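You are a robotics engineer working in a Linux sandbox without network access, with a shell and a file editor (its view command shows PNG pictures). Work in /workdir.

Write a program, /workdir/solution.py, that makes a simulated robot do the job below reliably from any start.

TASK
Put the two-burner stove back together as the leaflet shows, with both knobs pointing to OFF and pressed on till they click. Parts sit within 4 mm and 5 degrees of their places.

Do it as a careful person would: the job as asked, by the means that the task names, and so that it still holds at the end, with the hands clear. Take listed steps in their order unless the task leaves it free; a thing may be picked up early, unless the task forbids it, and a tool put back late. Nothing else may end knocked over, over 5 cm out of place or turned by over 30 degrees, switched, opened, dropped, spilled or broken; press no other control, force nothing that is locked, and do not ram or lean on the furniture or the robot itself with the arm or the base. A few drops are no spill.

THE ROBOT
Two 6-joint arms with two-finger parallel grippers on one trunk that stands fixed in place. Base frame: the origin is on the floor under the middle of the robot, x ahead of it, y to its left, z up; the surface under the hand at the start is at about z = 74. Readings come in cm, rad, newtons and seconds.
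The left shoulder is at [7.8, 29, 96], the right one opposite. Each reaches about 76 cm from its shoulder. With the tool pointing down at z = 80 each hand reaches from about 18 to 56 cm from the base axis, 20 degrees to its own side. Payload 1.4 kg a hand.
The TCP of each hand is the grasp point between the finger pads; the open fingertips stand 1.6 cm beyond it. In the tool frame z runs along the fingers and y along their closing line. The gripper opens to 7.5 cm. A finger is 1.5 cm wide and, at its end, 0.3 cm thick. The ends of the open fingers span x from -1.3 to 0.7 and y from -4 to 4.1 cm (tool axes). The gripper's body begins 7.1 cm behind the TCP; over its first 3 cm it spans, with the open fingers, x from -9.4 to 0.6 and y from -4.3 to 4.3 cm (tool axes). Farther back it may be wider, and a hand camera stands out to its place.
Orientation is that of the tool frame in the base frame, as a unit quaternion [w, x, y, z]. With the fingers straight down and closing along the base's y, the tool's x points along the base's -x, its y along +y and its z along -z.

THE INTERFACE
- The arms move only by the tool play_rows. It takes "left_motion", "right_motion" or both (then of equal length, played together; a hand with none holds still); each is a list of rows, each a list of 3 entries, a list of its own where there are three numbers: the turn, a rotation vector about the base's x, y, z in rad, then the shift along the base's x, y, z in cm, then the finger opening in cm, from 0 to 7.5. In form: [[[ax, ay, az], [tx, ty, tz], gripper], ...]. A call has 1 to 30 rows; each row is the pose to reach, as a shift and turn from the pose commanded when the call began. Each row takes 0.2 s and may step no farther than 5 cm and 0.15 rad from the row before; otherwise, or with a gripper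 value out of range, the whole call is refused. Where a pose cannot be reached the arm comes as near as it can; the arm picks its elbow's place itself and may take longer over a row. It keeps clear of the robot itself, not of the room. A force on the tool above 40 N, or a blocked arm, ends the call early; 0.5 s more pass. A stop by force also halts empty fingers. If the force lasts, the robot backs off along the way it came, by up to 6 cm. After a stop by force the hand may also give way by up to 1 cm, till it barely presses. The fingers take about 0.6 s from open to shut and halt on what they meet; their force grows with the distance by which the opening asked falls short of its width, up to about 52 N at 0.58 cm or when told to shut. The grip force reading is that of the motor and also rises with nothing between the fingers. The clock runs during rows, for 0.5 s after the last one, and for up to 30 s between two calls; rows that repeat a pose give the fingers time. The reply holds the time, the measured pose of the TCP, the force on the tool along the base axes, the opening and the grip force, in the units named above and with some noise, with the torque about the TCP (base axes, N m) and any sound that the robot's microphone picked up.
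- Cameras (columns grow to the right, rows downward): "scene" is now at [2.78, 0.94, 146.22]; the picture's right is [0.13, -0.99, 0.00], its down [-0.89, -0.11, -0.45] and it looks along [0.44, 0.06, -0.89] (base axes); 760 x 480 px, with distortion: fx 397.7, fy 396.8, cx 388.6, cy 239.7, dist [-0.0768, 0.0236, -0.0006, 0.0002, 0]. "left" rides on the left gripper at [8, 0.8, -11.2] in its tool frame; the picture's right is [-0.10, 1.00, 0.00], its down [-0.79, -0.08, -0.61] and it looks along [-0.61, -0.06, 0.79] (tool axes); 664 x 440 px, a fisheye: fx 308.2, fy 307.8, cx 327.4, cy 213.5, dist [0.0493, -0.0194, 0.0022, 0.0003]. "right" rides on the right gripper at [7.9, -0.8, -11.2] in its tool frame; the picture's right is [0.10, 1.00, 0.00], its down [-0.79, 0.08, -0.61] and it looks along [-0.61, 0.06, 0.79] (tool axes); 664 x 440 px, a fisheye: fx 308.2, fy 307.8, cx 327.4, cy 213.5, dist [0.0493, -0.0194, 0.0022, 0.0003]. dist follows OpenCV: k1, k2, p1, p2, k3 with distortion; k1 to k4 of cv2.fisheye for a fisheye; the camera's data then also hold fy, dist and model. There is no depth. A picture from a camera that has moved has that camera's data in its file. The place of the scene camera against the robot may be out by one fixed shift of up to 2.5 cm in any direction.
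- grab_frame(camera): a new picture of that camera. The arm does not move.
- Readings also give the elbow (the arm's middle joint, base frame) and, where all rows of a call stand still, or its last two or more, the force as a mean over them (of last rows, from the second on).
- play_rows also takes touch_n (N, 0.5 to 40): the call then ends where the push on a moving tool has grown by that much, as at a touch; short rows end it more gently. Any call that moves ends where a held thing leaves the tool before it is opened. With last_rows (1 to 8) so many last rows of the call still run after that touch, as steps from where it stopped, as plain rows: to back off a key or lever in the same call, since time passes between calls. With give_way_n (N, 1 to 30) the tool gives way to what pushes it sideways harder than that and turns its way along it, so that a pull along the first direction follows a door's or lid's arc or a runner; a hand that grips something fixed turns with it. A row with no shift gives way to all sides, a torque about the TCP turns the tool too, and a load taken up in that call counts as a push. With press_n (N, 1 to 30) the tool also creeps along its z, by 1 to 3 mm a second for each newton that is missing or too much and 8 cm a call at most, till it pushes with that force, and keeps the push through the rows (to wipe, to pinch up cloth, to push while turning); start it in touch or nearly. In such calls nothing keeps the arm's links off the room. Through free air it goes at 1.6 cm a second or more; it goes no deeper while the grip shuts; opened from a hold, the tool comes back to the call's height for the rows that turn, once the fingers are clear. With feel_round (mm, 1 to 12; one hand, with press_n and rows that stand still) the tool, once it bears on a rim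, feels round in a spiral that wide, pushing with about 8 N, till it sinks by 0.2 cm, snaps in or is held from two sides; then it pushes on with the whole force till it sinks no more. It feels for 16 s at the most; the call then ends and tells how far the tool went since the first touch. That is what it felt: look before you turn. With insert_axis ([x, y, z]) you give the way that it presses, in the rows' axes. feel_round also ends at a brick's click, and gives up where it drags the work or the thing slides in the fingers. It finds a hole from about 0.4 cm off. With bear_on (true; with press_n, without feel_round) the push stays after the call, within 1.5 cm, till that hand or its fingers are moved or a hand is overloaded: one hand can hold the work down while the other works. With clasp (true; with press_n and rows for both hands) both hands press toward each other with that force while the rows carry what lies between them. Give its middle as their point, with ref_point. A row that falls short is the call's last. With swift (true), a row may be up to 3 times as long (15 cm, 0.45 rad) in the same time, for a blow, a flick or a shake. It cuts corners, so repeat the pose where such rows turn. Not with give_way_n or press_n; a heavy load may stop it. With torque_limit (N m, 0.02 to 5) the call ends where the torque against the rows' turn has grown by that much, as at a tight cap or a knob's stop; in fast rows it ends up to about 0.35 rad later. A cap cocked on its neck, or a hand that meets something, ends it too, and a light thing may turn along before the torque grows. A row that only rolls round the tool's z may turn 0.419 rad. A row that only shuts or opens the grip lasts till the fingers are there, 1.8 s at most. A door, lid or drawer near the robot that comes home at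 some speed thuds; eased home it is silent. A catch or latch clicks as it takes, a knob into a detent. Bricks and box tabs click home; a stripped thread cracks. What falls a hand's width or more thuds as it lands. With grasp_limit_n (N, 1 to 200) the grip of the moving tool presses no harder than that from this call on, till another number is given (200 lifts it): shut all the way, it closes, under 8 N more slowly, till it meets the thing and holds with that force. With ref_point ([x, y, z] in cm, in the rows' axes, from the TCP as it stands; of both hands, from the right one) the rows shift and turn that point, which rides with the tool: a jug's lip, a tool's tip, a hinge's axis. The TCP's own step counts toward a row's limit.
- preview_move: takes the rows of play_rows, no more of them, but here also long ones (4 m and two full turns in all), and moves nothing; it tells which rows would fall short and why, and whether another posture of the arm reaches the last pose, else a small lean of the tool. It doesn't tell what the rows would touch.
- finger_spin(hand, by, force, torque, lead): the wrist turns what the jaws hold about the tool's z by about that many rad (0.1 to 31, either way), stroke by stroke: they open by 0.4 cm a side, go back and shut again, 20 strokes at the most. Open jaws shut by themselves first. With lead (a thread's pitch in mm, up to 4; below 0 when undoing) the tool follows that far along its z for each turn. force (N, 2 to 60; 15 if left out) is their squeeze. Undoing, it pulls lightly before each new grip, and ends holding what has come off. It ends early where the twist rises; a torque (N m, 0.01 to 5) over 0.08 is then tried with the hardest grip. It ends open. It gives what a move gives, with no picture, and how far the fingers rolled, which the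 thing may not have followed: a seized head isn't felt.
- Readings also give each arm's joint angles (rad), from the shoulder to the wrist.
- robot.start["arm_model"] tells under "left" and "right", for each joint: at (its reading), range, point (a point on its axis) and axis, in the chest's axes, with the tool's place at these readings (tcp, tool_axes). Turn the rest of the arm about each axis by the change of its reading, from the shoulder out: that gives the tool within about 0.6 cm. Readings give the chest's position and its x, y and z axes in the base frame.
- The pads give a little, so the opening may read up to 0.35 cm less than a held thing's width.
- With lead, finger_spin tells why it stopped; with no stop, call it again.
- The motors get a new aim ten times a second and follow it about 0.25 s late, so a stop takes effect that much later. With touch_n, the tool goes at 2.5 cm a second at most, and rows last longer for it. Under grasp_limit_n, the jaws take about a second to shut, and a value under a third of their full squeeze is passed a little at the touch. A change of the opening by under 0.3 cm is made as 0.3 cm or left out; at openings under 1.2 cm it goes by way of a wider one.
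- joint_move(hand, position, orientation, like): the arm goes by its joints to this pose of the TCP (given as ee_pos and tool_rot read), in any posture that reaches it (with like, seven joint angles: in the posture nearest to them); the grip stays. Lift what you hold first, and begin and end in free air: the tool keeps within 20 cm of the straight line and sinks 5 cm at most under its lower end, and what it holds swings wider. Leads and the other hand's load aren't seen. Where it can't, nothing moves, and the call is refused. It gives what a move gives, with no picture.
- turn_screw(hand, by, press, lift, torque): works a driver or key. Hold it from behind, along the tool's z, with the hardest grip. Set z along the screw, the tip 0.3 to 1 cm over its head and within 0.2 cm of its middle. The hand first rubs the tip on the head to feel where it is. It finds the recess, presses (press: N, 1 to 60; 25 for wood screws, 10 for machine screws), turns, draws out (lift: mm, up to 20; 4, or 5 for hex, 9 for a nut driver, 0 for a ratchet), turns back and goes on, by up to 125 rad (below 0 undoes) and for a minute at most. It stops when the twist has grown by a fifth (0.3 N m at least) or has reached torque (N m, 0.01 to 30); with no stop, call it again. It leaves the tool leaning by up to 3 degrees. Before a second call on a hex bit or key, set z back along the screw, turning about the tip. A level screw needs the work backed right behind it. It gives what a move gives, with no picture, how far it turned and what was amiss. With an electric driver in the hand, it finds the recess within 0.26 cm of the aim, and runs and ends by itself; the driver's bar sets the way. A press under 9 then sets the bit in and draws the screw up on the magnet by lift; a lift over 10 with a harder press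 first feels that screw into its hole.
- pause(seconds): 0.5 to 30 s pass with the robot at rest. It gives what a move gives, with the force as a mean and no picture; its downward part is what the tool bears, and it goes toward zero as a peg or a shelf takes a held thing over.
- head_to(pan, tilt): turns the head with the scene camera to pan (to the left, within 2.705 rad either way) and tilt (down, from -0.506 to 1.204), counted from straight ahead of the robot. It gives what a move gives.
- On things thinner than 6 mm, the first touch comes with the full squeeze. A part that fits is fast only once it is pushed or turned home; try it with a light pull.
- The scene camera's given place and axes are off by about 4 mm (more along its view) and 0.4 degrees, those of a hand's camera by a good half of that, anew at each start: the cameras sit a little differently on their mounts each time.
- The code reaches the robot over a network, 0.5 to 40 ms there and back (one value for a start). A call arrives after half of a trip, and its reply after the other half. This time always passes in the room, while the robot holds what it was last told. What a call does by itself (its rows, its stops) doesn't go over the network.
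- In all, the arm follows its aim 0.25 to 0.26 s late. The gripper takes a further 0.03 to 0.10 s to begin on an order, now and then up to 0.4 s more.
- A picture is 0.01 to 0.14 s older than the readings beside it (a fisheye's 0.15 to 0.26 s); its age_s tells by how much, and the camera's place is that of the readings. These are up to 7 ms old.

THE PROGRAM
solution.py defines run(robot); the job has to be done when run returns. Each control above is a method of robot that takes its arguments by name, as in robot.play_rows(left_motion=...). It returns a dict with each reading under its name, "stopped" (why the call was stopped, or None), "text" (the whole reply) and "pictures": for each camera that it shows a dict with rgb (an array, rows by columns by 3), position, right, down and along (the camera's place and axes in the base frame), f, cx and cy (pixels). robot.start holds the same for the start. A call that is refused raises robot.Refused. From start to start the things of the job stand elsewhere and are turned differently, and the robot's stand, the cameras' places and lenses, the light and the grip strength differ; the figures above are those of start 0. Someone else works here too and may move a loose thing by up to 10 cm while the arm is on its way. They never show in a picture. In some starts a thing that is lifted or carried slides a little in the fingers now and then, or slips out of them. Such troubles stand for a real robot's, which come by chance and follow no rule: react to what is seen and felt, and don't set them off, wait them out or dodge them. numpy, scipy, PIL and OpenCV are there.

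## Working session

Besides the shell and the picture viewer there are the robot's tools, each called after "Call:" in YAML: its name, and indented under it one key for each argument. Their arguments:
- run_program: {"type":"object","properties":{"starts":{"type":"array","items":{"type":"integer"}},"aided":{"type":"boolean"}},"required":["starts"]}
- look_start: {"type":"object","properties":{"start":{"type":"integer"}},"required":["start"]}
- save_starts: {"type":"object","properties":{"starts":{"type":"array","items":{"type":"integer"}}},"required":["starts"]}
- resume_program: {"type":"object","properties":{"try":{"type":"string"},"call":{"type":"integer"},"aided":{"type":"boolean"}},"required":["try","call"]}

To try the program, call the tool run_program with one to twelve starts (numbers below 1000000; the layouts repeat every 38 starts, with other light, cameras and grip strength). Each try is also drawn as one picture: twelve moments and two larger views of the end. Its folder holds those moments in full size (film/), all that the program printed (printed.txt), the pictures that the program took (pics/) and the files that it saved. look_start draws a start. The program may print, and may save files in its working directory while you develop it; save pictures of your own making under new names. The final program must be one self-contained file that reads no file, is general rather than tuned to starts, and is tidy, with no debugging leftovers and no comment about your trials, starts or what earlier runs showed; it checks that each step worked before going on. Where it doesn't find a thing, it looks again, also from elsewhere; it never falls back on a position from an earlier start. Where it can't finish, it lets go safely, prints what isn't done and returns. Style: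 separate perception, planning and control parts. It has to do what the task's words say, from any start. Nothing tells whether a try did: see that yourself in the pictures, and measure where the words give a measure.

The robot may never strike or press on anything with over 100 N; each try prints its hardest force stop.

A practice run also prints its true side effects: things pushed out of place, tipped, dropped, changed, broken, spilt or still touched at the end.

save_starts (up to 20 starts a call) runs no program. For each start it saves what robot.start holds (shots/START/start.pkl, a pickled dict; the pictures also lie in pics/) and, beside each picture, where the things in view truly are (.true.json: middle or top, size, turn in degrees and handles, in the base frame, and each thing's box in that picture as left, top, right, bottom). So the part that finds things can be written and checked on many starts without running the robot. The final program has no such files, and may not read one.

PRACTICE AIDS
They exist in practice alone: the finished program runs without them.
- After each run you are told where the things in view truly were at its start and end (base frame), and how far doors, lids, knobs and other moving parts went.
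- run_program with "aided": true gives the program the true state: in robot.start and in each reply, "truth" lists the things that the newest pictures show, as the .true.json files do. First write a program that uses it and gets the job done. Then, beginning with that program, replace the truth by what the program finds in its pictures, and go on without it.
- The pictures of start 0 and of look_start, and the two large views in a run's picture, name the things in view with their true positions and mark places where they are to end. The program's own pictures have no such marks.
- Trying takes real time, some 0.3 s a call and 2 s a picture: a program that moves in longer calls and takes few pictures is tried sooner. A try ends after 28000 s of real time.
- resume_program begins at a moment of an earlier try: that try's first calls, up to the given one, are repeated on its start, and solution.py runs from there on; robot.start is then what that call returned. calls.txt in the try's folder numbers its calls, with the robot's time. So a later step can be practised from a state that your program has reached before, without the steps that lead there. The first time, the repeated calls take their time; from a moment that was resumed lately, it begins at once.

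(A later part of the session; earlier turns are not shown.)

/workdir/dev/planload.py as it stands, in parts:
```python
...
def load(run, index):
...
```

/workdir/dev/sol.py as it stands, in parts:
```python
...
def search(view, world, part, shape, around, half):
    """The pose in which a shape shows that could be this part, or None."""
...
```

Call:
run_program:
  starts: [130,115,45,152,154,156,158,160,162,164,166,168]
  aided: true

```text
start 130: the program ran to its end; ended at 1264 s after 619 calls; force stops 0; side effects: none; picture: runs/032_start130/film.png
truly, at the start (base frame, cm): two-burner stove middle [49.5, -3.0, 77.7], turned -90.0 degrees; drip pan middle [46.5, 48.3, 75.0], turned -93.0 degrees; large burner cup middle [76.5, -30.7, 75.0], turned 168.0 degrees; large flame ring middle [58.3, 27.7, 75.3], turned -59.0 degrees; large burner cap middle [53.8, -34.7, 75.0], turned -158.0 degrees; pan support middle [63.5, 45.5, 77.0], turned -95.0 degrees; drip pan middle [43.4, -52.0, 75.0], turned -91.0 degrees; small burner cup middle [68.0, 31.1, 75.4], turned 30.0 degrees; small flame ring middle [75.6, -38.5, 74.8], turned -104.0 degrees; small burner cap middle [48.5, 31.0, 75.0], turned -95.0 degrees; pan support middle [62.2, -52.2, 77.0], turned -91.0 degrees; stove knob middle [39.4, 28.6, 75.5], turned -7.0 degrees; stove knob middle [37.5, -39.5, 75.5], turned -86.0 degrees; green stove tray middle [54.1, 41.0, 74.6], turned -95.0 degrees; blue stove tray middle [53.2, -46.7, 74.6], turned -91.0 degrees; roti cloth middle [55.6, 68.1, 75.3], its own corners [[48.0, 68.6, 74.1], [55.6, 72.8, 74.1], [68.2, 73.2, 74.1], [56.9, 63.1, 74.1]], 30% lying open
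truly, at the end (base frame, cm): two-burner stove middle [49.5, -3.0, 77.7], turned -90.0 degrees; drip pan middle [51.9, 9.0, 80.8], turned -140.0 degrees; large burner cup middle [51.7, 9.0, 81.5], turned 154.0 degrees; large flame ring middle [51.6, 9.1, 82.7], turned -164.0 degrees; large burner cap middle [51.5, 9.0, 83.6], turned -173.0 degrees; pan support middle [51.8, 9.0, 82.8], turned -90.0 degrees; drip pan middle [51.8, -14.8, 80.8], turned -48.0 degrees; small burner cup middle [51.7, -15.0, 81.5], turned -44.0 degrees; small flame ring middle [51.7, -15.0, 82.7], turned -87.0 degrees; small burner cap middle [51.7, -15.1, 83.6], turned -154.0 degrees; pan support middle [51.8, -14.9, 82.8], turned -90.0 degrees; stove knob middle [38.3, 2.0, 81.5], turned -90.0 degrees; stove knob middle [38.3, -8.0, 81.5], turned -90.0 degrees

start 115: the program ran to its end; ended at 965 s after 524 calls; force stops 1, the hardest at 40 N; side effects: none; picture: runs/032_start115/film.png
truly, at the start (base frame, cm): two-burner stove middle [42.7, -2.7, 77.7], turned -89.0 degrees; drip pan middle [35.9, 47.2, 75.0], turned -112.0 degrees; large burner cup middle [72.7, -32.0, 75.0], turned -88.0 degrees; large flame ring middle [51.9, 29.6, 75.2], turned -88.0 degrees; large burner cap middle [31.1, -34.2, 75.0], turned 14.0 degrees; pan support middle [56.0, 45.5, 77.0], turned -88.0 degrees; drip pan middle [37.5, -52.2, 75.0], turned -89.0 degrees; small burner cup middle [59.8, 26.6, 75.4], turned 80.0 degrees; small flame ring middle [52.6, -38.1, 75.2], turned 51.0 degrees; small burner cap middle [41.2, 27.9, 75.0], turned 0.0 degrees; pan support middle [56.3, -51.9, 77.0], turned -89.0 degrees; stove knob middle [33.0, 33.3, 75.5], turned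 9.0 degrees; stove knob middle [31.3, -41.5, 75.5], turned 168.0 degrees; green stove tray middle [47.1, 39.9, 74.6], turned -88.0 degrees; blue stove tray middle [47.3, -46.6, 74.6], turned -89.0 degrees; roti cloth middle [50.6, 68.1, 75.3], its own corners [[43.0, 68.6, 74.1], [50.6, 72.8, 74.1], [63.2, 73.2, 74.1], [51.9, 63.0, 74.1]], 30% lying open
truly, at the end (base frame, cm): two-burner stove middle [42.7, -2.7, 77.7], turned -89.0 degrees; drip pan middle [44.7, 9.4, 80.8], turned -172.0 degrees; large burner cup middle [44.5, 9.3, 81.5], turned -28.0 degrees; large flame ring middle [44.4, 9.3, 82.7], turned -154.0 degrees; large burner cap middle [44.3, 9.3, 83.6], turned 122.0 degrees; pan support middle [44.6, 9.3, 82.8], turned -179.0 degrees; drip pan middle [45.3, -14.8, 80.8], turned -44.0 degrees; small burner cup middle [45.3, -14.7, 81.5], turned 110.0 degrees; small flame ring middle [45.3, -14.7, 82.7], turned 100.0 degrees; small burner cap middle [45.3, -14.8, 83.6], turned 16.0 degrees; pan support middle [45.4, -14.7, 82.8], turned -88.0 degrees; stove knob middle [31.3, 2.0, 81.5], turned -88.0 degrees; stove knob middle [31.6, -8.0, 81.5], turned -88.0 degrees; blue stove tray middle [47.3, -46.6, 74.6], turned -89.0 degrees; green stove tray middle [47.1, 39.9, 74.6], turned -88.0 degrees

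start 45: the program ran to its end; ended at 816 s after 468 calls; force stops 0; side effects: none; picture: runs/032_start45/film.png
truly, at the start (base frame, cm): two-burner stove middle [41.1, 11.6, 77.7], turned -89.0 degrees; drip pan middle [37.2, 63.7, 75.0], turned 10.0 degrees; large burner cup middle [59.6, -23.1, 75.4], turned 0.0 degrees; large flame ring middle [52.4, 44.1, 75.2], turned -90.0 degrees; large burner cap middle [43.2, -20.1, 75.0], turned -90.0 degrees; pan support middle [57.0, 59.8, 77.0], turned -90.0 degrees; drip pan middle [38.2, -36.0, 75.0], turned -90.0 degrees; small burner cup middle [60.9, 40.5, 75.4], turned -15.0 degrees; small flame ring middle [51.7, -18.6, 75.2], turned 134.0 degrees; small burner cap middle [42.5, 46.8, 75.0], turned -156.0 degrees; pan support middle [57.0, -35.8, 77.0], turned -90.0 degrees; stove knob middle [31.8, 46.2, 75.5], turned -136.0 degrees; stove knob middle [34.0, -23.1, 75.5], turned -103.0 degrees; blue stove tray middle [48.0, -30.5, 74.6], turned -90.0 degrees; green stove tray middle [48.0, 54.5, 74.6], turned -90.0 degrees
truly, at the end (base frame, cm): two-burner stove middle [41.1, 11.6, 77.7], turned -89.0 degrees; drip pan middle [43.3, 23.8, 80.8], turned -48.0 degrees; large burner cup middle [43.2, 23.7, 81.5], turned 32.0 degrees; large flame ring middle [43.1, 23.8, 82.7], turned -119.0 degrees; large burner cap middle [43.0, 23.8, 83.6], turned 80.0 degrees; pan support middle [43.2, 23.7, 82.8], turned -89.0 degrees; drip pan middle [43.7, -0.2, 80.8], turned -15.0 degrees; small burner cup middle [43.7, -0.3, 81.5], turned -75.0 degrees; small flame ring middle [43.8, -0.3, 82.7], turned 90.0 degrees; small burner cap middle [43.7, -0.3, 83.6], turned 130.0 degrees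; pan support middle [43.7, -0.4, 82.8], turned -89.0 degrees; stove knob middle [29.8, 16.4, 81.5], turned -89.0 degrees; stove knob middle [30.0, 6.4, 81.5], turned -90.0 degrees; green stove tray middle [48.0, 54.5, 74.6], turned -90.0 degrees; blue stove tray middle [48.0, -30.5, 74.6], turned -90.0 degrees

start 152: the program ran to its end; ended at 675 s after 399 calls; force stops 0; side effects: none; picture: runs/032_start152/film.png
truly, at the start (base frame, cm): two-burner stove middle [38.4, 7.1, 77.7], turned -93.0 degrees; drip pan middle [30.9, 56.3, 75.0], turned -177.0 degrees; large burner cup middle [58.2, -26.7, 75.4], turned 15.0 degrees; large flame ring middle [47.2, 38.1, 75.2], turned 119.0 degrees; large burner cap middle [37.6, -24.6, 75.0], turned -91.0 degrees; pan support middle [51.8, 55.7, 77.0], turned -90.0 degrees; drip pan middle [32.3, -40.4, 75.0], turned -91.0 degrees; small burner cup middle [58.1, 41.2, 75.4], turned -5.0 degrees; small flame ring middle [46.8, -24.8, 75.2], turned -91.0 degrees; small burner cap middle [38.0, 40.0, 75.0], turned -90.0 degrees; pan support middle [51.1, -40.6, 77.0], turned -91.0 degrees; stove knob middle [28.8, 40.0, 75.5], turned -55.0 degrees; stove knob middle [26.6, -28.7, 75.5], turned 8.0 degrees; blue stove tray middle [42.2, -35.1, 74.6], turned -91.0 degrees; stove leaflet middle [69.8, 11.0, 87.3], turned -85.0 degrees; green stove tray middle [42.8, 50.4, 74.6], turned -90.0 degrees
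truly, at the end (base frame, cm): two-burner stove middle [38.4, 7.1, 77.7], turned -93.0 degrees; drip pan middle [41.4, 19.0, 80.8], turned 121.0 degrees; large burner cup middle [41.5, 19.0, 81.5], turned 72.0 degrees; large flame ring middle [41.4, 19.0, 82.7], turned 26.0 degrees; large burner cap middle [41.4, 19.0, 83.6], turned -64.0 degrees; pan support middle [41.4, 19.0, 82.8], turned -93.0 degrees; drip pan middle [40.1, -5.1, 80.8], turned -33.0 degrees; small burner cup middle [40.1, -4.9, 81.5], turned -68.0 degrees; small flame ring middle [40.1, -5.0, 82.7], turned -64.0 degrees; small burner cap middle [40.0, -4.9, 83.6], turned -153.0 degrees; pan support middle [40.2, -5.1, 82.8], turned -93.0 degrees; stove knob middle [27.5, 12.7, 81.5], turned -93.0 degrees; stove knob middle [27.0, 2.7, 81.5], turned -93.0 degrees; green stove tray middle [42.8, 50.4, 74.6], turned -90.0 degrees; blue stove tray middle [42.3, -35.1, 74.6], turned -91.0 degrees

start 154: the program ran to its end; ended at 906 s after 501 calls; force stops 0; side effects: none; picture: runs/032_start154/film.png
truly, at the start (base frame, cm): two-burner stove middle [49.8, 2.1, 77.7], turned -87.0 degrees; drip pan middle [43.2, 50.0, 75.0], turned -90.0 degrees; large burner cup middle [66.1, -28.5, 75.4], turned 6.0 degrees; large flame ring middle [56.2, 35.5, 75.2], turned 65.0 degrees; large burner cap middle [48.2, -30.1, 75.0], turned -90.0 degrees; pan support middle [62.0, 49.8, 77.0], turned -90.0 degrees; drip pan middle [41.7, -49.7, 75.1], turned 94.0 degrees; small burner cup middle [66.3, 36.0, 75.4], turned 81.0 degrees; small flame ring middle [57.4, -30.1, 75.2], turned -90.0 degrees; small burner cap middle [45.4, 32.9, 75.0], turned 25.0 degrees;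 pan support middle [62.0, -45.8, 77.0], turned -90.0 degrees; stove knob middle [38.1, 31.0, 75.5], turned 131.0 degrees; stove knob middle [37.5, -33.7, 75.5], turned 110.0 degrees; blue stove tray middle [53.0, -40.5, 74.6], turned -90.0 degrees
truly, at the end (base frame, cm): two-burner stove middle [49.8, 2.1, 77.7], turned -87.0 degrees; drip pan middle [51.3, 14.4, 80.8], turned -117.0 degrees; large burner cup middle [51.3, 14.2, 81.5], turned 10.0 degrees; large flame ring middle [51.2, 14.2, 82.7], turned 38.0 degrees; large burner cap middle [51.2, 14.1, 83.6], turned -57.0 degrees; pan support middle [51.4, 14.3, 82.8], turned -87.0 degrees; drip pan middle [52.8, -9.9, 80.8], turned 162.0 degrees; small burner cup middle [52.8, -9.8, 81.5], turned 25.0 degrees; small flame ring middle [52.7, -9.8, 82.7], turned -56.0 degrees; small burner cap middle [52.7, -9.7, 83.6], turned 30.0 degrees; pan support middle [52.9, -9.7, 82.8], turned -87.0 degrees; stove knob middle [38.3, 6.4, 81.5], turned -87.0 degrees; stove knob middle [38.9, -3.5, 81.5], turned -87.0 degrees

start 156: the program ran to its end; ended at 901 s after 506 calls; force stops 0; side effects: none; picture: runs/032_start156/film.png
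truly, at the start (base frame, cm): two-burner stove middle [44.5, -3.0, 77.7], turned -90.0 degrees; drip pan middle [36.9, 46.1, 75.0], turned -88.0 degrees; large burner cup middle [74.8, -33.4, 75.0], turned 131.0 degrees; large flame ring middle [50.2, 29.8, 75.2], turned -24.0 degrees; large burner cap middle [43.2, -35.1, 75.0], turned -90.0 degrees; pan support middle [55.7, 46.4, 77.0], turned -88.0 degrees; drip pan middle [35.3, -53.5, 75.0], turned 57.0 degrees; small burner cup middle [62.5, 33.4, 75.4], turned -15.0 degrees; small flame ring middle [52.2, -31.5, 75.3], turned -33.0 degrees; small burner cap middle [39.8, 34.7, 75.0], turned -92.0 degrees; pan support middle [57.0, -50.8, 77.0], turned -90.0 degrees; stove knob middle [32.6, 32.5, 75.5], turned 32.0 degrees; stove knob middle [36.3, -36.2, 75.5], turned 71.0 degrees; green stove tray middle [46.9, 40.9, 74.6], turned -88.0 degrees; blue stove tray middle [48.0, -45.5, 74.6], turned -90.0 degrees; roti cloth middle [50.6, 68.1, 75.3], its own corners [[43.0, 68.6, 74.1], [50.6, 72.8, 74.1], [63.2, 73.2, 74.1], [51.9, 63.0, 74.1]], 30% lying open
truly, at the end (base frame, cm): two-burner stove middle [44.5, -3.0, 77.7], turned -90.0 degrees; drip pan middle [46.9, 9.1, 80.8], turned -133.0 degrees; large burner cup middle [46.8, 9.0, 81.5], turned -104.0 degrees; large flame ring middle [46.7, 9.0, 82.7], turned -97.0 degrees; large burner cap middle [46.7, 9.0, 83.6], turned -76.0 degrees; pan support middle [46.7, 9.0, 82.8], turned -90.0 degrees; drip pan middle [46.8, -15.1, 80.8], turned 92.0 degrees; small burner cup middle [46.9, -15.0, 81.5], turned -75.0 degrees; small flame ring middle [47.0, -14.9, 82.7], turned 72.0 degrees; small burner cap middle [47.0, -14.9, 83.6], turned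 -96.0 degrees; pan support middle [46.8, -14.9, 82.8], turned -90.0 degrees; stove knob middle [33.3, 2.0, 81.5], turned -90.0 degrees; stove knob middle [33.3, -8.0, 81.5], turned -90.0 degrees; blue stove tray middle [48.0, -45.5, 74.6], turned -90.0 degrees; green stove tray middle [46.9, 40.9, 74.6], turned -88.0 degrees

start 158: the program ran to its end; ended at 903 s after 503 calls; force stops 0; side effects: none; picture: runs/032_start158/film.png
truly, at the start (base frame, cm): two-burner stove middle [48.0, -8.3, 77.7], turned -89.0 degrees; drip pan middle [38.8, 40.6, 75.0], turned -92.0 degrees; large burner cup middle [64.5, -39.9, 75.4], turned 88.0 degrees; large flame ring middle [52.5, 24.2, 75.2], turned -92.0 degrees; large burner cap middle [39.1, -39.9, 75.0], turned 134.0 degrees; pan support middle [57.6, 39.8, 77.0], turned -92.0 degrees; drip pan middle [36.3, -57.6, 75.0], turned -91.0 degrees; small burner cup middle [60.3, 21.4, 75.4], turned 85.0 degrees; small flame ring middle [55.9, -41.9, 75.2], turned -81.0 degrees; small burner cap middle [43.9, 26.5, 75.0], turned -156.0 degrees; pan support middle [53.4, -57.3, 77.0], turned -1.0 degrees; stove knob middle [34.4, 21.9, 75.5], turned 104.0 degrees; stove knob middle [30.0, -42.6, 75.5], turned -52.0 degrees; blue stove tray middle [46.3, -52.3, 74.6], turned -91.0 degrees; green stove tray middle [48.5, 34.8, 74.6], turned -92.0 degrees
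truly, at the end (base frame, cm): two-burner stove middle [48.0, -8.3, 77.7], turned -89.0 degrees; drip pan middle [50.0, 3.8, 80.8], turned -136.0 degrees; large burner cup middle [50.0, 3.8, 81.5], turned 162.0 degrees; large flame ring middle [49.9, 3.8, 82.7], turned -91.0 degrees; large burner cap middle [49.9, 3.8, 83.6], turned -105.0 degrees; pan support middle [50.1, 3.6, 82.8], turned -89.0 degrees; drip pan middle [50.5, -20.4, 80.8], turned -31.0 degrees; small burner cup middle [50.5, -20.3, 81.5], turned 103.0 degrees; small flame ring middle [50.6, -20.2, 82.7], turned -50.0 degrees; small burner cap middle [50.6, -20.3, 83.6], turned 131.0 degrees; pan support middle [50.5, -20.4, 82.8], turned 1.0 degrees; stove knob middle [36.7, -3.5, 81.5], turned -90.0 degrees; stove knob middle [36.9, -13.5, 81.5], turned -89.0 degrees; blue stove tray middle [46.3, -52.3, 74.6], turned -91.0 degrees; green stove tray middle [48.5, 34.8, 74.6], turned -92.0 degrees

start 160: the program ran to its end; ended at 862 s after 494 calls; force stops 0; side effects: none; picture: runs/032_start160/film.png
truly, at the start (base frame, cm): two-burner stove middle [49.7, 11.7, 77.7], turned -90.0 degrees; drip pan middle [42.0, 60.4, 75.0], turned -86.0 degrees; large burner cup middle [70.7, -17.1, 75.4], turned 161.0 degrees; large flame ring middle [58.8, 45.7, 75.2], turned 77.0 degrees; large burner cap middle [48.2, -20.1, 75.0], turned -89.0 degrees; pan support middle [60.7, 61.5, 77.0], turned -86.0 degrees; drip pan middle [40.6, -35.6, 75.1], turned 140.0 degrees; small flame ring middle [58.9, -16.9, 75.2], turned -59.0 degrees; small burner cap middle [48.8, 47.5, 75.0], turned 26.0 degrees; pan support middle [62.4, -35.4, 77.0], turned -89.0 degrees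; stove knob middle [38.2, 47.7, 75.5], turned 37.0 degrees; stove knob middle [35.7, -19.7, 75.5], turned -91.0 degrees
truly, at the end (base frame, cm): two-burner stove middle [49.7, 11.7, 77.7], turned -90.0 degrees; drip pan middle [52.2, 23.8, 80.8], turned -131.0 degrees; large burner cup middle [52.1, 23.7, 81.5], turned -82.0 degrees; large flame ring middle [52.0, 23.7, 82.7], turned 32.0 degrees; large burner cap middle [52.1, 23.7, 83.6], turned -44.0 degrees; pan support middle [52.2, 23.7, 82.8], turned -90.0 degrees; drip pan middle [51.7, -0.4, 80.8], turned 124.0 degrees; small burner cup middle [51.8, -0.3, 81.5], turned -109.0 degrees; small flame ring middle [51.8, -0.3, 82.7], turned -104.0 degrees; small burner cap middle [51.7, -0.2, 83.6], turned -35.0 degrees; pan support middle [52.0, -0.3, 82.8], turned -90.0 degrees; stove knob middle [38.5, 16.8, 81.5], turned -91.0 degrees; stove knob middle [38.4, 6.8, 81.5], turned -90.0 degrees

start 162: the program ran to its end; ended at 230 s after 105 calls; force stops 0; side effects: none; picture: runs/032_start162/film.png
truly, at the start (base frame, cm): two-burner stove middle [38.4, 13.4, 77.7], turned -90.0 degrees; drip pan middle [26.0, 62.3, 75.0], turned -89.0 degrees; large burner cup middle [49.0, -22.1, 75.4], turned 43.0 degrees; large flame ring middle [43.6, 46.6, 75.2], turned -91.0 degrees; large burner cap middle [36.9, -20.4, 75.0], turned 93.0 degrees; pan support middle [45.1, 61.7, 77.0], turned -88.0 degrees; drip pan middle [29.3, -38.4, 75.0], turned 3.0 degrees; small burner cup middle [50.3, 46.2, 75.4], turned -88.0 degrees; small flame ring middle [59.1, -19.2, 75.1], turned -166.0 degrees; small burner cap middle [34.9, 48.0, 75.0], turned 4.0 degrees; pan support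 middle [46.7, -36.2, 77.0], turned -91.0 degrees; stove knob middle [22.7, 45.0, 75.5], turned -53.0 degrees; stove knob middle [29.9, -24.5, 75.5], turned -81.0 degrees; green stove tray middle [36.3, 56.0, 74.6], turned -88.0 degrees; blue stove tray middle [37.8, -30.7, 74.6], turned -91.0 degrees; stove leaflet middle [64.5, 12.0, 87.3], turned -90.0 degrees
truly, at the end (base frame, cm): two-burner stove middle [38.2, 13.5, 77.7], turned -90.0 degrees; drip pan middle [40.6, 25.7, 80.8], turned -165.0 degrees; large burner cup middle [48.9, -20.4, 75.4], turned 44.0 degrees; large flame ring middle [43.6, 46.6, 75.2], turned -91.0 degrees; large burner cap middle [36.8, -18.9, 75.0], turned 94.0 degrees; pan support middle [45.1, 61.7, 77.0], turned -88.0 degrees; drip pan middle [29.3, -37.6, 75.0], turned 2.0 degrees; small burner cup middle [50.3, 46.2, 75.4], turned -88.0 degrees; small flame ring middle [59.0, -18.8, 75.1], turned -178.0 degrees; small burner cap middle [34.9, 48.0, 75.0], turned 4.0 degrees; pan support middle [46.8, -34.5, 77.0], turned -90.0 degrees; stove knob middle [22.7, 45.0, 75.5], turned -53.0 degrees; stove knob middle [29.8, -23.1, 75.5], turned -80.0 degrees; blue stove tray middle [37.8, -29.2, 74.6], turned -90.0 degrees; green stove tray middle [36.3, 56.0, 74.6], turned -88.0 degrees
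Stopped: the right arm is blocked. Not in place: right drip pan, large burner cup, small burner cup, large flame ring, small flame ring, large burner cap, small burner cap, left pan support, right pan support, left knob, right knob

start 164: the program ran to its end; ended at 817 s after 465 calls; force stops 0; side effects: none; picture: runs/032_start164/film.png
truly, at the start (base frame, cm): two-burner stove middle [39.5, -3.0, 77.7], turned -90.0 degrees; drip pan middle [32.1, 48.5, 75.0], turned -27.0 degrees; large burner cup middle [63.8, -33.8, 75.1], turned -96.0 degrees; large flame ring middle [47.4, 29.1, 75.2], turned -90.0 degrees; large burner cap middle [35.2, -34.5, 75.0], turned 165.0 degrees; pan support middle [52.0, 44.8, 77.0], turned -90.0 degrees; drip pan middle [33.3, -48.3, 75.0], turned 1.0 degrees; small burner cup middle [59.2, 26.8, 75.4], turned -10.0 degrees; small flame ring middle [54.7, -36.4, 75.2], turned 55.0 degrees; small burner cap middle [37.6, 25.3, 75.1], turned -178.0 degrees; pan support middle [52.0, -50.8, 77.0], turned -90.0 degrees; stove knob middle [27.6, 30.4, 75.5], turned 27.0 degrees; stove knob middle [27.6, -37.6, 75.5], turned 88.0 degrees; green stove tray middle [43.0, 39.5, 74.6], turned -90.0 degrees; roti cloth middle [45.6, 68.1, 75.3], its own corners [[38.0, 68.6, 74.1], [45.6, 72.8, 74.1], [58.2, 73.2, 74.1], [46.9, 63.0, 74.1]], 30% lying open; blue stove tray middle [43.0, -45.5, 74.6], turned -90.0 degrees
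truly, at the end (base frame, cm): two-burner stove middle [39.5, -3.0, 77.7], turned -90.0 degrees; drip pan middle [41.8, 9.0, 80.8], turned -57.0 degrees; large burner cup middle [41.8, 9.1, 81.5], turned -52.0 degrees; large flame ring middle [41.8, 9.1, 82.7], turned -150.0 degrees; large burner cap middle [41.8, 9.0, 83.6], turned -90.0 degrees; pan support middle [41.9, 9.1, 82.8], turned -90.0 degrees; drip pan middle [41.9, -14.9, 80.8], turned 47.0 degrees; small burner cup middle [41.9, -15.0, 81.5], turned -6.0 degrees; small flame ring middle [41.8, -15.0, 82.7], turned 101.0 degrees; small burner cap middle [41.7, -15.0, 83.6], turned -133.0 degrees; pan support middle [41.8, -15.0, 82.8], turned -90.0 degrees; stove knob middle [28.3, 2.0, 81.5], turned -90.0 degrees; stove knob middle [28.3, -8.0, 81.5], turned -90.0 degrees; green stove tray middle [43.0, 39.4, 74.6], turned -90.0 degrees; blue stove tray middle [43.0, -45.5, 74.6], turned -90.0 degrees; roti cloth middle [45.6, 68.1, 75.3], its own corners [[38.0, 68.6, 74.1], [45.6, 72.8, 74.1], [58.2, 73.2, 74.1], [46.9, 63.0, 74.1]], 30% lying open

start 166: the program ran to its end; ended at 855 s after 500 calls; force stops 0; side effects: none; picture: runs/032_start166/film.png
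truly, at the start (base frame, cm): two-burner stove middle [44.5, 7.0, 77.7], turned -90.0 degrees; drip pan middle [39.3, 57.3, 75.0], turned -94.0 degrees; large burner cup middle [57.6, -21.7, 75.4], turned -99.0 degrees; large flame ring middle [53.3, 41.5, 75.2], turned 106.0 degrees; large burner cap middle [42.8, -28.6, 75.0], turned 72.0 degrees; pan support middle [58.1, 55.9, 77.0], turned -94.0 degrees; drip pan middle [38.1, -41.9, 75.0], turned -89.0 degrees; small burner cup middle [64.2, 40.8, 75.4], turned 78.0 degrees; small flame ring middle [71.6, -19.2, 74.8], turned -121.0 degrees; small burner cap middle [42.0, 43.7, 75.0], turned -70.0 degrees; pan support middle [56.9, -41.3, 77.0], turned -89.0 degrees; stove knob middle [34.9, 46.6, 75.5], turned 113.0 degrees; stove knob middle [33.6, -26.1, 75.5], turned -159.0 degrees; green stove tray middle [48.8, 51.2, 74.6], turned -94.0 degrees; blue stove tray middle [47.8, -36.2, 74.6], turned -89.0 degrees
truly, at the end (base frame, cm): two-burner stove middle [44.5, 7.0, 77.7], turned -90.0 degrees; drip pan middle [46.9, 19.0, 80.8], turned -138.0 degrees; large burner cup middle [46.8, 18.9, 81.5], turned 7.0 degrees; large flame ring middle [46.7, 18.9, 82.7], turned 76.0 degrees; large burner cap middle [46.8, 18.9, 83.6], turned 147.0 degrees; pan support middle [46.8, 19.0, 82.8], turned -90.0 degrees; drip pan middle [46.8, -4.9, 80.8], turned -42.0 degrees; small burner cup middle [46.8, -5.0, 81.5], turned 17.0 degrees; small flame ring middle [46.8, -5.1, 82.7], turned -106.0 degrees; small burner cap middle [46.8, -5.0, 83.6], turned -130.0 degrees; pan support middle [46.9, -5.0, 82.8], turned -90.0 degrees; stove knob middle [33.3, 12.0, 81.5], turned -90.0 degrees; stove knob middle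 [33.3, 2.0, 81.5], turned -90.0 degrees; green stove tray middle [48.8, 51.2, 74.6], turned -94.0 degrees; blue stove tray middle [47.8, -36.2, 74.6], turned -89.0 degrees

start 168: the program ran to its end; ended at 991 s after 553 calls; force stops 0; side effects: none; picture: runs/032_start168/film.png
truly, at the start (base frame, cm): two-burner stove middle [49.5, -3.0, 77.7], turned -90.0 degrees; drip pan middle [46.5, 48.3, 75.0], turned -93.0 degrees; large burner cup middle [76.5, -30.7, 75.0], turned 168.0 degrees; large flame ring middle [58.3, 27.7, 75.3], turned -59.0 degrees; large burner cap middle [53.8, -34.7, 75.0], turned -158.0 degrees; pan support middle [63.5, 45.5, 77.0], turned -95.0 degrees; drip pan middle [43.4, -52.0, 75.0], turned -91.0 degrees; small burner cup middle [68.0, 31.1, 75.4], turned 30.0 degrees; small flame ring middle [75.6, -38.5, 74.8], turned -104.0 degrees; small burner cap middle [48.5, 31.0, 75.0], turned -95.0 degrees; pan support middle [62.2, -52.2, 77.0], turned -91.0 degrees; stove knob middle [39.4, 28.6, 75.5], turned -7.0 degrees; stove knob middle [37.5, -39.5, 75.5], turned -86.0 degrees; green stove tray middle [54.1, 41.0, 74.6], turned -95.0 degrees; blue stove tray middle [53.2, -46.7, 74.6], turned -91.0 degrees; roti cloth middle [55.6, 68.1, 75.3], its own corners [[48.0, 68.6, 74.1], [55.6, 72.8, 74.1], [68.2, 73.2, 74.1], [56.9, 63.1, 74.1]], 30% lying open
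truly, at the end (base frame, cm): two-burner stove middle [49.5, -3.0, 77.7], turned -90.0 degrees; drip pan middle [51.9, 9.1, 80.8], turned -151.0 degrees; large burner cup middle [51.8, 9.0, 81.5], turned -84.0 degrees; large flame ring middle [51.8, 9.1, 82.7], turned -164.0 degrees; large burner cap middle [51.8, 9.2, 83.6], turned -169.0 degrees; pan support middle [51.9, 9.0, 82.8], turned -90.0 degrees; drip pan middle [51.9, -15.0, 80.8], turned -72.0 degrees; small burner cup middle [51.9, -15.0, 81.5], turned -45.0 degrees; small flame ring middle [51.9, -15.0, 82.7], turned -88.0 degrees; small burner cap middle [51.9, -15.0, 83.6], turned -154.0 degrees; pan support middle [51.9, -14.9, 82.8], turned -90.0 degrees; stove knob middle [38.3, 2.0, 81.5], turned -90.0 degrees; stove knob middle [38.3, -8.0, 81.5], turned -90.0 degrees
```

```bash
cd /workdir/dev; cat ../runs/032_start162/notes.txt | cut -c1-220 | tail -40; tail -25 ../runs/032_start162/calls.txt | cut -c1-200
```

```text
[47,12]       T drip pan [40.5, 25.3, 88.0] 1
[47,12]   follow Pan [-0.29  0.26  0.08  0.1   0.12  0.02] 0.63 0.79
[47,12]   stove [ 0.22 -0.39 -0.08 -0.03  0.01 -0.02] 0.73 0.42
[51,13]       T drip pan [40.7, 25.3, 82.5] 0
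[51,13]   follow Pan [-0.32 -0.08 -0.06  0.   -0.03 -0.02] 0.70 0.79
[51,13]   stove [-0.   -0.15 -0.05  0.03  0.03  0.05] 0.68 0.25
[51,13]   servo [ 0.35 -0.05  0.   -0.05 -0.01  0.06]
[54,14]       T drip pan [40.7, 25.5, 80.9] 1
[54,14]   follow Pan [ 0.15 -0.08 -0.05  0.02  0.01 -0.03] 0.61 0.79
[54,14]   stove [-0.03 -0.01 -0.01  0.06  0.09 -0.  ] 0.56 0.32
[54,14]   down [ 0.62 -0.15 -0.2   0.11  0.13  0.03] [-1.3, 2.5, 2.4]
[60,15]   stove [-0.02  0.01  0.09 -0.03 -0.02 -0.08] 0.69 0.51
[60,15]   follow Pan [ 0.05 -0.06  0.19  0.1   0.15 -0.01] 0.62 0.86
[60,15]   seat left drip pan [ 0.05 -0.06  0.19  0.1   0.15 -0.01]
[60,15] == right drip pan right final cost 3.18 tilt 56.00 w 0.40 0.00 yaws -104.99 45.21
[65,16]   candidate right drip pan Pan [ 28.21 -39.39  75.38] 0.62 0.86 0.71 0.00
[65,16]   seen [ 0.    0.   -0.    0.17 -0.13 -0.28]
[68,17]   follow Pan [-0.7  -0.    0.22  0.01  0.06  0.03] 0.58 0.87
[68,17]   seen [ 0.    0.   -0.    0.17 -0.08 -0.25]
[70,17]   at it [-0.14 -0.08 -0.05  0.    0.05  0.06]
[71,17]   grip width 0.47 0.40
[74,18]       T drip pan [29.3, -38.8, 76.6] 13
[74,18]   follow Pan [10.55 -4.95 -1.35 -0.12  0.17 -1.48] 0.55 0.81
[74,18]   in hand [10.5  -5.03 -1.43 -0.21 -0.13 -1.03]
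[78,19]       T drip pan [40.3, 1.5, 88.5] 1
[78,19]   follow Pan [ 0.67 -0.13  1.7  -0.19  0.28  0.02] 0.56 0.79
[78,19]   stove [0.09 0.1  0.62 0.02 0.08 0.37] 0.56 0.21
[82,20]       T drip pan [40.9, 1.2, 82.6] 1
[82,20]   follow Pan [ 0.15 -0.24  0.24  0.    0.07  0.04] 0.61 0.79
[82,20]   stove [-0.31 -0.12  0.04  0.06  0.03  0.08] 0.48 0.55
[82,20]   servo [ 0.27  0.46 -0.3  -0.06 -0.07  0.03]
[83,20]    !! play_rows  ['right hand out of reach, approached as far as the arm can: row 4 (row 4: joint 4 at its end (1 is at the shoulder); short by 0.7 cm and 0.017 rad)']
[83,20] SETBACK out of reach 0.43
[100,20]    !! play_rows  ["right hand out of reach, approached as far as the arm can: row 4 (row 4: the arm would meet the robot's body; short by 2.6 cm and 0.0 rad)"]
[101,20]    !! play_rows  ["right hand out of reach, approached as far as the arm can: row 1 (row 1: the arm would meet the robot's body; short by 2.3 cm and 0.0 rad)"]
[102,20]    !! play_rows  ["right hand out of reach, approached as far as the arm can: row 1 (row 1: the arm would meet the robot's body; short by 2.3 cm and 0.0 rad)"]
[103,20]    !! play_rows  ["right hand out of reach, approached as far as the arm can: row 1 (row 1: the arm would meet the robot's body; short by 2.3 cm and 0.0 rad)"]
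[104,20]    !! play_rows  ["right hand out of reach, approached as far as the arm can: row 1 (row 1: the arm would meet the robot's body; short by 2.3 cm and 0.0 rad)"]
[105,20]    !! play_rows  ["right hand out of reach, approached as far as the arm can: row 1 (row 1: the arm would meet the robot's body; short by 2.3 cm and 0.0 rad)"]
[105,20] cpu 57.96
81 183.1 s pause
82 183.2 s grab_frame
83 185.9 s play_rows
84 187.0 s play_rows
85 194.0 s play_rows
86 200.1 s play_rows
87 201.8 s play_rows
88 203.6 s play_rows
89 205.3 s play_rows
90 207.1 s play_rows
91 208.8 s play_rows
92 210.2 s play_rows
93 210.9 s play_rows
94 211.9 s play_rows
95 213.0 s play_rows
96 214.3 s play_rows
97 215.3 s play_rows
98 216.4 s play_rows
99 217.5 s play_rows
100 219.7 s play_rows
101 221.6 s play_rows
102 224.1 s play_rows
103 225.8 s play_rows
104 227.8 s play_rows
105 230.2 s play_rows
```

View /workdir/runs/032_start162/film.png

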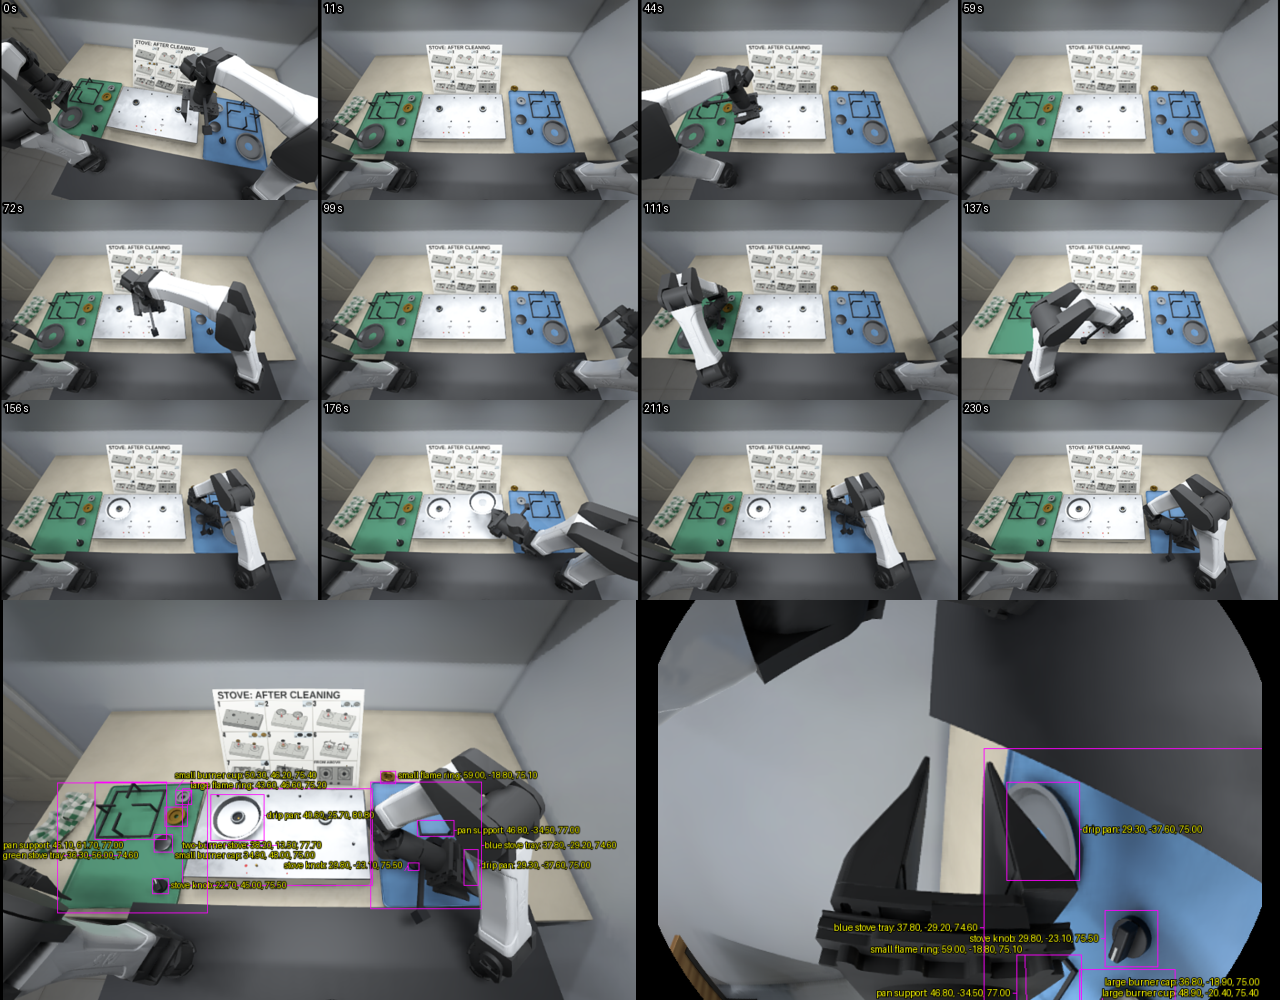

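```bash
cd /workdir/dev; cat > /tmp/l.py <<'EOF'
import pickle,sys,numpy as np
np.set_printoptions(precision=2,suppress=True,linewidth=200)
L=pickle.load(open('/workdir/runs/%s/log.pkl'%sys.argv[1],'rb'))
h=sys.argv[4]
for i in range(int(sys.argv[2]),min(len(L),int(sys.argv[3]))):
    n,k,r,_=L[i]
    if h+'_ee_pos' not in r: print(i+1,n); continue
    m=k.get(h+'_motion')
    print(i+1,n,len(m) if m else '', np.array(m[-1][1]) if m else '', {a:b for a,b in k.items() if 'motion' not in a}, '->',np.array(r[h+'_ee_pos']), np.array(r[h+'_joint angles']) if h+'_joint angles' in r else np.array(r.get(h+'_joint_angles',[])), np.array(r[h+'_contact_force']), r[h+'_gripper_width'])
EOF
python /tmp/l.py 032_start162 60 106 right
```

```text
61 play_rows   {} -> [ 13.01 -48.02  99.08] [-1.2  -0.14  0.    1.91  1.36  1.57 -0.  ] [-0.5  0.7  0.3] 7.49
62 play_rows   {} -> [ 13.01 -48.02  99.08] [-1.2  -0.14  0.    1.91  1.36  1.57 -0.  ] [ 0.3  0.  -0.7] 7.49
63 play_rows 15 [ 18.04  18.97 -17.77] {} -> [ 30.97 -28.95  81.21] [0.38 0.8  0.   1.77 1.24 2.29 0.97] [-3.2 -1.3  1.2] 1.48
64 pause   {'seconds': 0.5} -> [ 30.98 -28.95  81.18] [0.38 0.8  0.   1.76 1.24 2.29 0.97] [-2.6 -1.1  1.1] 1.48
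65 grab_frame
66 play_rows 7 [ 0.17 -0.13 -4.28] {} -> [ 31.05 -29.12  76.93] [0.38 0.93 0.   1.75 1.15 2.3  0.97] [ 1.3  1.2 -1.9] 1.48
67 pause   {'seconds': 0.5} -> [ 31.05 -29.12  76.93] [0.38 0.93 0.   1.75 1.15 2.3  0.97] [ 0.7  1.4 -0.8] 1.48
68 grab_frame
69 play_rows 6 [0.15 0.02 0.04] {} -> [ 31.19 -29.05  76.94] [0.38 0.93 0.   1.75 1.14 2.31 0.96] [ 1.2  2.4 -1.3] 1.48
70 play_rows 6 [-0.55 -2.41 -1.09] {'touch_n': 12} -> [ 30.65 -31.42  75.92] [0.32 0.92 0.   1.83 1.03 2.35 0.91] [ 1.1  1.8 -1.9] 1.48
71 play_rows 1 [0. 0. 0.] {} -> [ 30.62 -31.55  76.  ] [0.32 0.92 0.   1.83 1.03 2.35 0.9 ] [1.  0.8 0.5] 0.47
72 play_rows 3 [0. 0. 3.] {} -> [ 30.87 -31.5   78.66] [0.32 0.83 0.   1.84 1.09 2.35 0.9 ] [ 0.5 -0.1 -2.3] 0.62
73 pause   {'seconds': 0.5} -> [ 30.88 -31.5   78.65] [0.32 0.83 0.   1.84 1.09 2.35 0.9 ] [-0.5  0.5 -2.2] 0.47
74 grab_frame
75 play_rows 30 [ 3.49 16.25 10.7 ] {} -> [ 34.19 -15.35  89.45] [ 0.98  0.09  0.    2.68 -0.45  2.47 -0.9 ] [ 0.5  1.5 -0.5] 0.47
76 play_rows 14 [-0.03 11.52  1.73] {} -> [34.08 -3.92 90.96] [ 0.91  0.13  0.    2.82 -1.03  1.67 -1.51] [-2.6 -0.1  0.6] 0.47
77 pause   {'seconds': 0.5} -> [34.09 -3.92 90.96] [ 0.91  0.13  0.    2.82 -1.03  1.67 -1.51] [-1.5 -1.2 -0.1] 0.47
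78 grab_frame
79 play_rows 7 [ 0.16 -0.25 -6.27] {} -> [34.25 -4.2  84.6 ] [ 0.92  0.56  0.    2.82 -1.44  1.71 -1.51] [-0.8 -0.3  2. ] 0.47
80 play_rows 6 [0.04 0.25 0.36] {} -> [34.27 -3.98 84.9 ] [ 0.92  0.57  0.    2.82 -1.48  1.72 -1.51] [-1.1 -0.2  2.4] 0.47
81 pause   {'seconds': 0.5} -> [34.27 -3.97 84.89] [ 0.92  0.57  0.    2.82 -1.48  1.72 -1.51] [0.4 0.1 2.5] 0.47
82 grab_frame
83 play_rows 4 [-0.08 -0.06 -1.91] {'touch_n': 12} -> [34.3  -3.75 83.89] [ 0.93  0.64  0.    2.8  -1.53  1.73 -1.5 ] [-1.7 -2.2  4. ] 0.43
84 play_rows 3 [0. 0. 2.] {} -> [34.37 -3.73 85.91] [ 0.93  0.51  0.    2.81 -1.41  1.73 -1.5 ] [ 0.3  0.  -4.5] 0.43
85 play_rows 30 [ -2.01 -20.61   4.4 ] {} -> [ 32.47 -24.22  90.49] [0.75 0.49 0.   1.98 1.15 2.68 0.56] [ 0.2 -0.3 -0.3] 0.43
86 play_rows 28 [ -1.63  -6.3  -12.  ] {} -> [ 30.85 -30.42  78.46] [0.37 1.05 0.   1.62 1.39 2.38 1.11] [-2.2 -1.2  1.4] 0.43
87 play_rows 6 [ 0.22  0.18 -1.52] {} -> [ 31.11 -30.3   76.97] [0.37 1.08 0.   1.61 1.34 2.38 1.1 ] [-2.1 -0.5  1.2] 0.43
88 play_rows 6 [-0.38 -0.31 -0.6 ] {} -> [ 30.61 -30.6   76.92] [0.37 1.09 0.   1.62 1.34 2.38 1.08] [-2.5 -1.3  4.2] 0.43
89 play_rows 6 [ 0.03 -0.03 -0.38] {} -> [ 30.66 -30.6   76.85] [0.37 1.09 0.   1.61 1.35 2.38 1.08] [-1.9 -0.2  7.6] 0.43
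90 play_rows 6 [-0.   -0.03 -0.28] {} -> [ 30.66 -30.69  77.06] [0.37 1.1  0.   1.61 1.36 2.4  1.08] [-1.8 -1.5  9.8] 0.43
91 play_rows 6 [-0.01  0.01 -0.39] {} -> [ 30.55 -30.72  76.93] [0.37 1.1  0.   1.62 1.36 2.39 1.08] [-2.1 -0.9 11.5] 0.43
92 play_rows 4 [ 0.04  0.02 -1.56] {'touch_n': 12} -> [ 30.39 -30.85  76.93] [0.37 1.13 0.   1.59 1.39 2.39 1.08] [-1.7 -1.4 18.8] 0.43
93 play_rows 1 [-0.28 -0.2   2.4 ] {} -> [ 30.59 -30.83  77.44] [0.37 1.11 0.   1.6  1.39 2.4  1.07] [0.5 0.9 8. ] 0.43
94 play_rows 1 [0. 0. 0.] {} -> [ 30.63 -30.86  77.47] [0.37 1.11 0.   1.59 1.4  2.4  1.07] [-0.9 -0.4  9.1] 1.52
95 play_rows 3 [0.62 2.32 1.15] {} -> [ 30.96 -28.89  78.09] [0.41 1.14 0.   1.52 1.49 2.36 1.11] [-2.7 -3.5  3.2] 1.52
96 play_rows 4 [-1.5  -0.08  3.  ] {} -> [ 29.54 -28.86  80.42] [0.43 1.02 0.   1.63 1.48 2.35 1.13] [ 2.8  1.3 -2.2] 1.52
97 play_rows 1 [0. 0. 0.] {} -> [ 29.65 -28.8   80.42] [0.43 1.03 0.   1.62 1.48 2.35 1.13] [ 1.   0.4 -0.7] 2.92
98 play_rows 3 [-2.49  1.39  0.81] {} -> [ 27.2  -27.79  81.11] [0.48 0.98 0.   1.71 1.48 2.29 1.18] [ 5.3 -4.4 -3.7] 2.92
99 play_rows 3 [-3.47 -0.44  3.  ] {} -> [ 23.65 -27.89  84.33] [0.54 0.81 0.   1.9  1.48 2.25 1.21] [ 2.2  0.8 -1.2] 2.92
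100 play_rows 30 [ -1.06 -10.59  12.89] {} -> [ 17.31 -28.67  87.78] [0.65 0.6  0.   2.17 1.48 2.16 1.28] [ 1.2  0.8 -1.7] 2.92
101 play_rows 30 [ -2.27 -16.57  11.22] {} -> [ 17.31 -28.67  87.78] [0.65 0.6  0.   2.17 1.48 2.16 1.28] [ 1.4  0.4 -2.3] 2.92
102 play_rows 30 [ -0.9  -15.94  15.22] {} -> [ 17.31 -28.67  87.78] [0.65 0.6  0.   2.17 1.48 2.16 1.28] [ 1.5  0.8 -1.1] 2.92
103 play_rows 30 [ -3.39 -18.1   11.  ] {} -> [ 17.31 -28.67  87.78] [0.65 0.6  0.   2.17 1.48 2.16 1.28] [ 1.8  1.1 -0.2] 2.92
104 play_rows 30 [ -2.27 -16.57  11.22] {} -> [ 17.3  -28.67  87.78] [0.65 0.6  0.   2.17 1.48 2.16 1.28] [0.1 0.3 0.2] 2.92
105 play_rows 30 [ -0.89 -15.94  15.22] {} -> [ 17.3  -28.67  87.78] [0.65 0.6  0.   2.17 1.48 2.16 1.28] [ 0.   0.3 -0.3] 2.92
```

```bash
cd /workdir/dev; cat > /tmp/p.py <<'EOF'
import glob,re,numpy as np,collections
rows=collections.defaultdict(list)
for f in sorted(glob.glob('/workdir/runs/0[23]*/notes.txt')):
    if f.split('/')[3][:3] not in ('022','023','024','026','032'): continue
    cur=None
    for l in open(f):
        m=re.search(r'== (.*?) (left|right) (final|rest|slide) cost ([\d.]+) tilt ([\d.]+)',l)
        if m: cur=m.groups()
        m=re.search(r'in hand \[(.*)\]',l)
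        if m:
            v=np.array(m.group(1).split(),float)
            rows[cur[0].split()[-1]+('*' if float(cur[4])>44.5 and 'pan' not in cur[0] else '')].append((np.hypot(*v[:2]),np.linalg.norm(v[3:]),f.split('/')[3],l.split()[0],cur))
for k,v in rows.items():
    a=np.array([x[0] for x in v]); print(k,len(v),np.percentile(a,[50,75,90,97,100]).round(1))
    for x in sorted(v,key=lambda x:-x[0])[:4]: print('    ',round(x[0],1),round(x[1],2),*x[2:])
EOF
python /tmp/p.py; for r in ../runs/032_*; do echo $r; grep -E "SETBACK|no route" $r/notes.txt | cut -c1-120; done
```

```text
pan 122 [ 2.9  3.3  4.4  5.5 12.8]
     12.8 1.34 022_start45 [44,11] ('left drip pan', 'left', 'final', '1.69', '56.00')
     11.6 1.06 032_start162 [74,18] ('right drip pan', 'right', 'final', '3.18', '56.00')
     10.7 1.02 022_start41 [75,18] ('right drip pan', 'right', 'final', '1.93', '56.00')
     5.7 0.73 024_start91 [75,18] ('right drip pan', 'right', 'final', '1.72', '56.00')
cup 149 [1.  1.2 1.6 5.1 9.3]
     9.3 0.53 022_start21 [103,25] ('large burner cup', 'right', 'rest', '3.65', '44.00')
     9.0 0.36 022_start39 [109,26] ('large burner cup', 'right', 'rest', '3.66', '44.00')
     7.9 0.4 024_start87 [105,26] ('large burner cup', 'right', 'rest', '4.82', '44.00')
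     5.7 0.27 032_start164 [106,27] ('large burner cup', 'right', 'final', '3.83', '32.00')
ring 115 [1.1 1.4 1.7 2.4 2.8]
     2.8 0.12 023_start54 [244,56] ('large flame ring', 'left', 'final', '2.31', '21.00')
     2.6 0.26 032_start168 [249,58] ('large flame ring', 'left', 'final', '2.04', '21.00')
     2.6 0.13 022_start41 [192,44] ('large flame ring', 'left', 'final', '0.69', '8.00')
     2.4 0.4 024_start86 [218,52] ('small flame ring', 'right', 'final', '1.51', '27.00')
cap 142 [0.7 0.9 1.2 1.4 7.4]
     7.4 0.21 024_start91 [324,73] ('small burner cap', 'left', 'rest', '2.01', '0.00')
     4.1 0.12 032_start164 [287,69] ('small burner cap', 'left', 'final', '3.20', '32.00')
     3.6 0.49 024_start98 [255,62] ('large burner cap', 'right', 'final', '2.67', '36.00')
     1.8 0.18 026_start115 [275,65] ('large burner cap', 'right', 'final', '1.89', '27.00')
support 113 [0.3 0.4 0.5 0.6 0.7]
     0.7 0.44 026_start120 [372,87] ('right pan support', 'right', 'final', '0.50', '15.00')
     0.7 0.27 023_start43 [323,77] ('left pan support', 'left', 'final', '1.74', '32.00')
     0.7 0.14 023_start54 [469,105] ('right pan support', 'right', 'final', '1.33', '27.00')
     0.6 0.1 022_start21 [382,90] ('right pan support', 'right', 'final', '0.84', '21.00')
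knob 137 [0.7 1.  1.3 1.7 3.7]
     3.7 0.18 032_start164 [417,98] ('right knob', 'right', 'rest', '0.22', '0.00')
     2.4 0.35 026_start78 [459,105] ('right knob', 'left', 'final', '3.44', '21.00')
     2.1 0.11 024_start78 [466,111] ('right knob', 'right', 'rest', '0.50', '8.00')
     1.9 0.16 032_start115 [504,111] ('right knob', 'right', 'final', '2.97', '0.00')
cup* 20 [3.3 5.  6.4 6.9 7.4]
     7.4 0.49 026_start122 [109,25] ('large burner cup', 'right', 'rest', '6.76', '45.00')
     6.5 0.33 026_start101 [103,25] ('large burner cup', 'right', 'rest', '5.29', '52.00')
     6.4 0.4 023_start42 [106,25] ('large burner cup', 'right', 'rest', '6.78', '45.00')
     6.1 0.34 022_start49 [113,27] ('large burner cup', 'right', 'rest', '5.02', '48.00')
ring* 9 [1.7 3.9 6.2 6.5 6.6]
     6.6 0.08 026_start130 [304,73] ('small flame ring', 'right', 'rest', '14.94', '45.00')
     6.1 0.24 022_start52 [216,52] ('small flame ring', 'right', 'rest', '4.67', '48.00')
     3.9 0.31 024_start94 [262,65] ('large flame ring', 'left', 'rest', '8.12', '45.00')
     3.6 0.13 023_start54 [295,67] ('small flame ring', 'right', 'rest', '10.98', '54.00')
../runs/032_start115
[101,24] SETBACK stopped in row 3 (right hand): the held thing left the tool; the commanded pose  0.00
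[374,84] SETBACK stopped in row 7 (left hand): the force on the tool passed its limit at 40 N (th 0.48
../runs/032_start130
[44,10] SETBACK stopped in row 3 (left hand): the held thing left the tool; the commanded pose i 0.00
[132,29] SETBACK the fingers have missed it 0.46
[303,66] SETBACK the fingers have missed it 0.00
[321,69] SETBACK the fingers have missed it 0.00
../runs/032_start152
../runs/032_start154
[73,17] SETBACK stopped in row 3 (right hand): the held thing left the tool; the commanded pose  0.00
../runs/032_start156
[74,18] SETBACK stopped in row 28 (right hand): the held thing left the tool; the commanded pose 0.00
../runs/032_start158
../runs/032_start160
../runs/032_start162
[83,20] SETBACK out of reach 0.43
../runs/032_start164
../runs/032_start166
../runs/032_start168
[74,18] SETBACK stopped in row 13 (right hand): the held thing left the tool; the commanded pose 0.00
../runs/032_start45
[273,64] SETBACK it has slipped in the fingers 0.00
```

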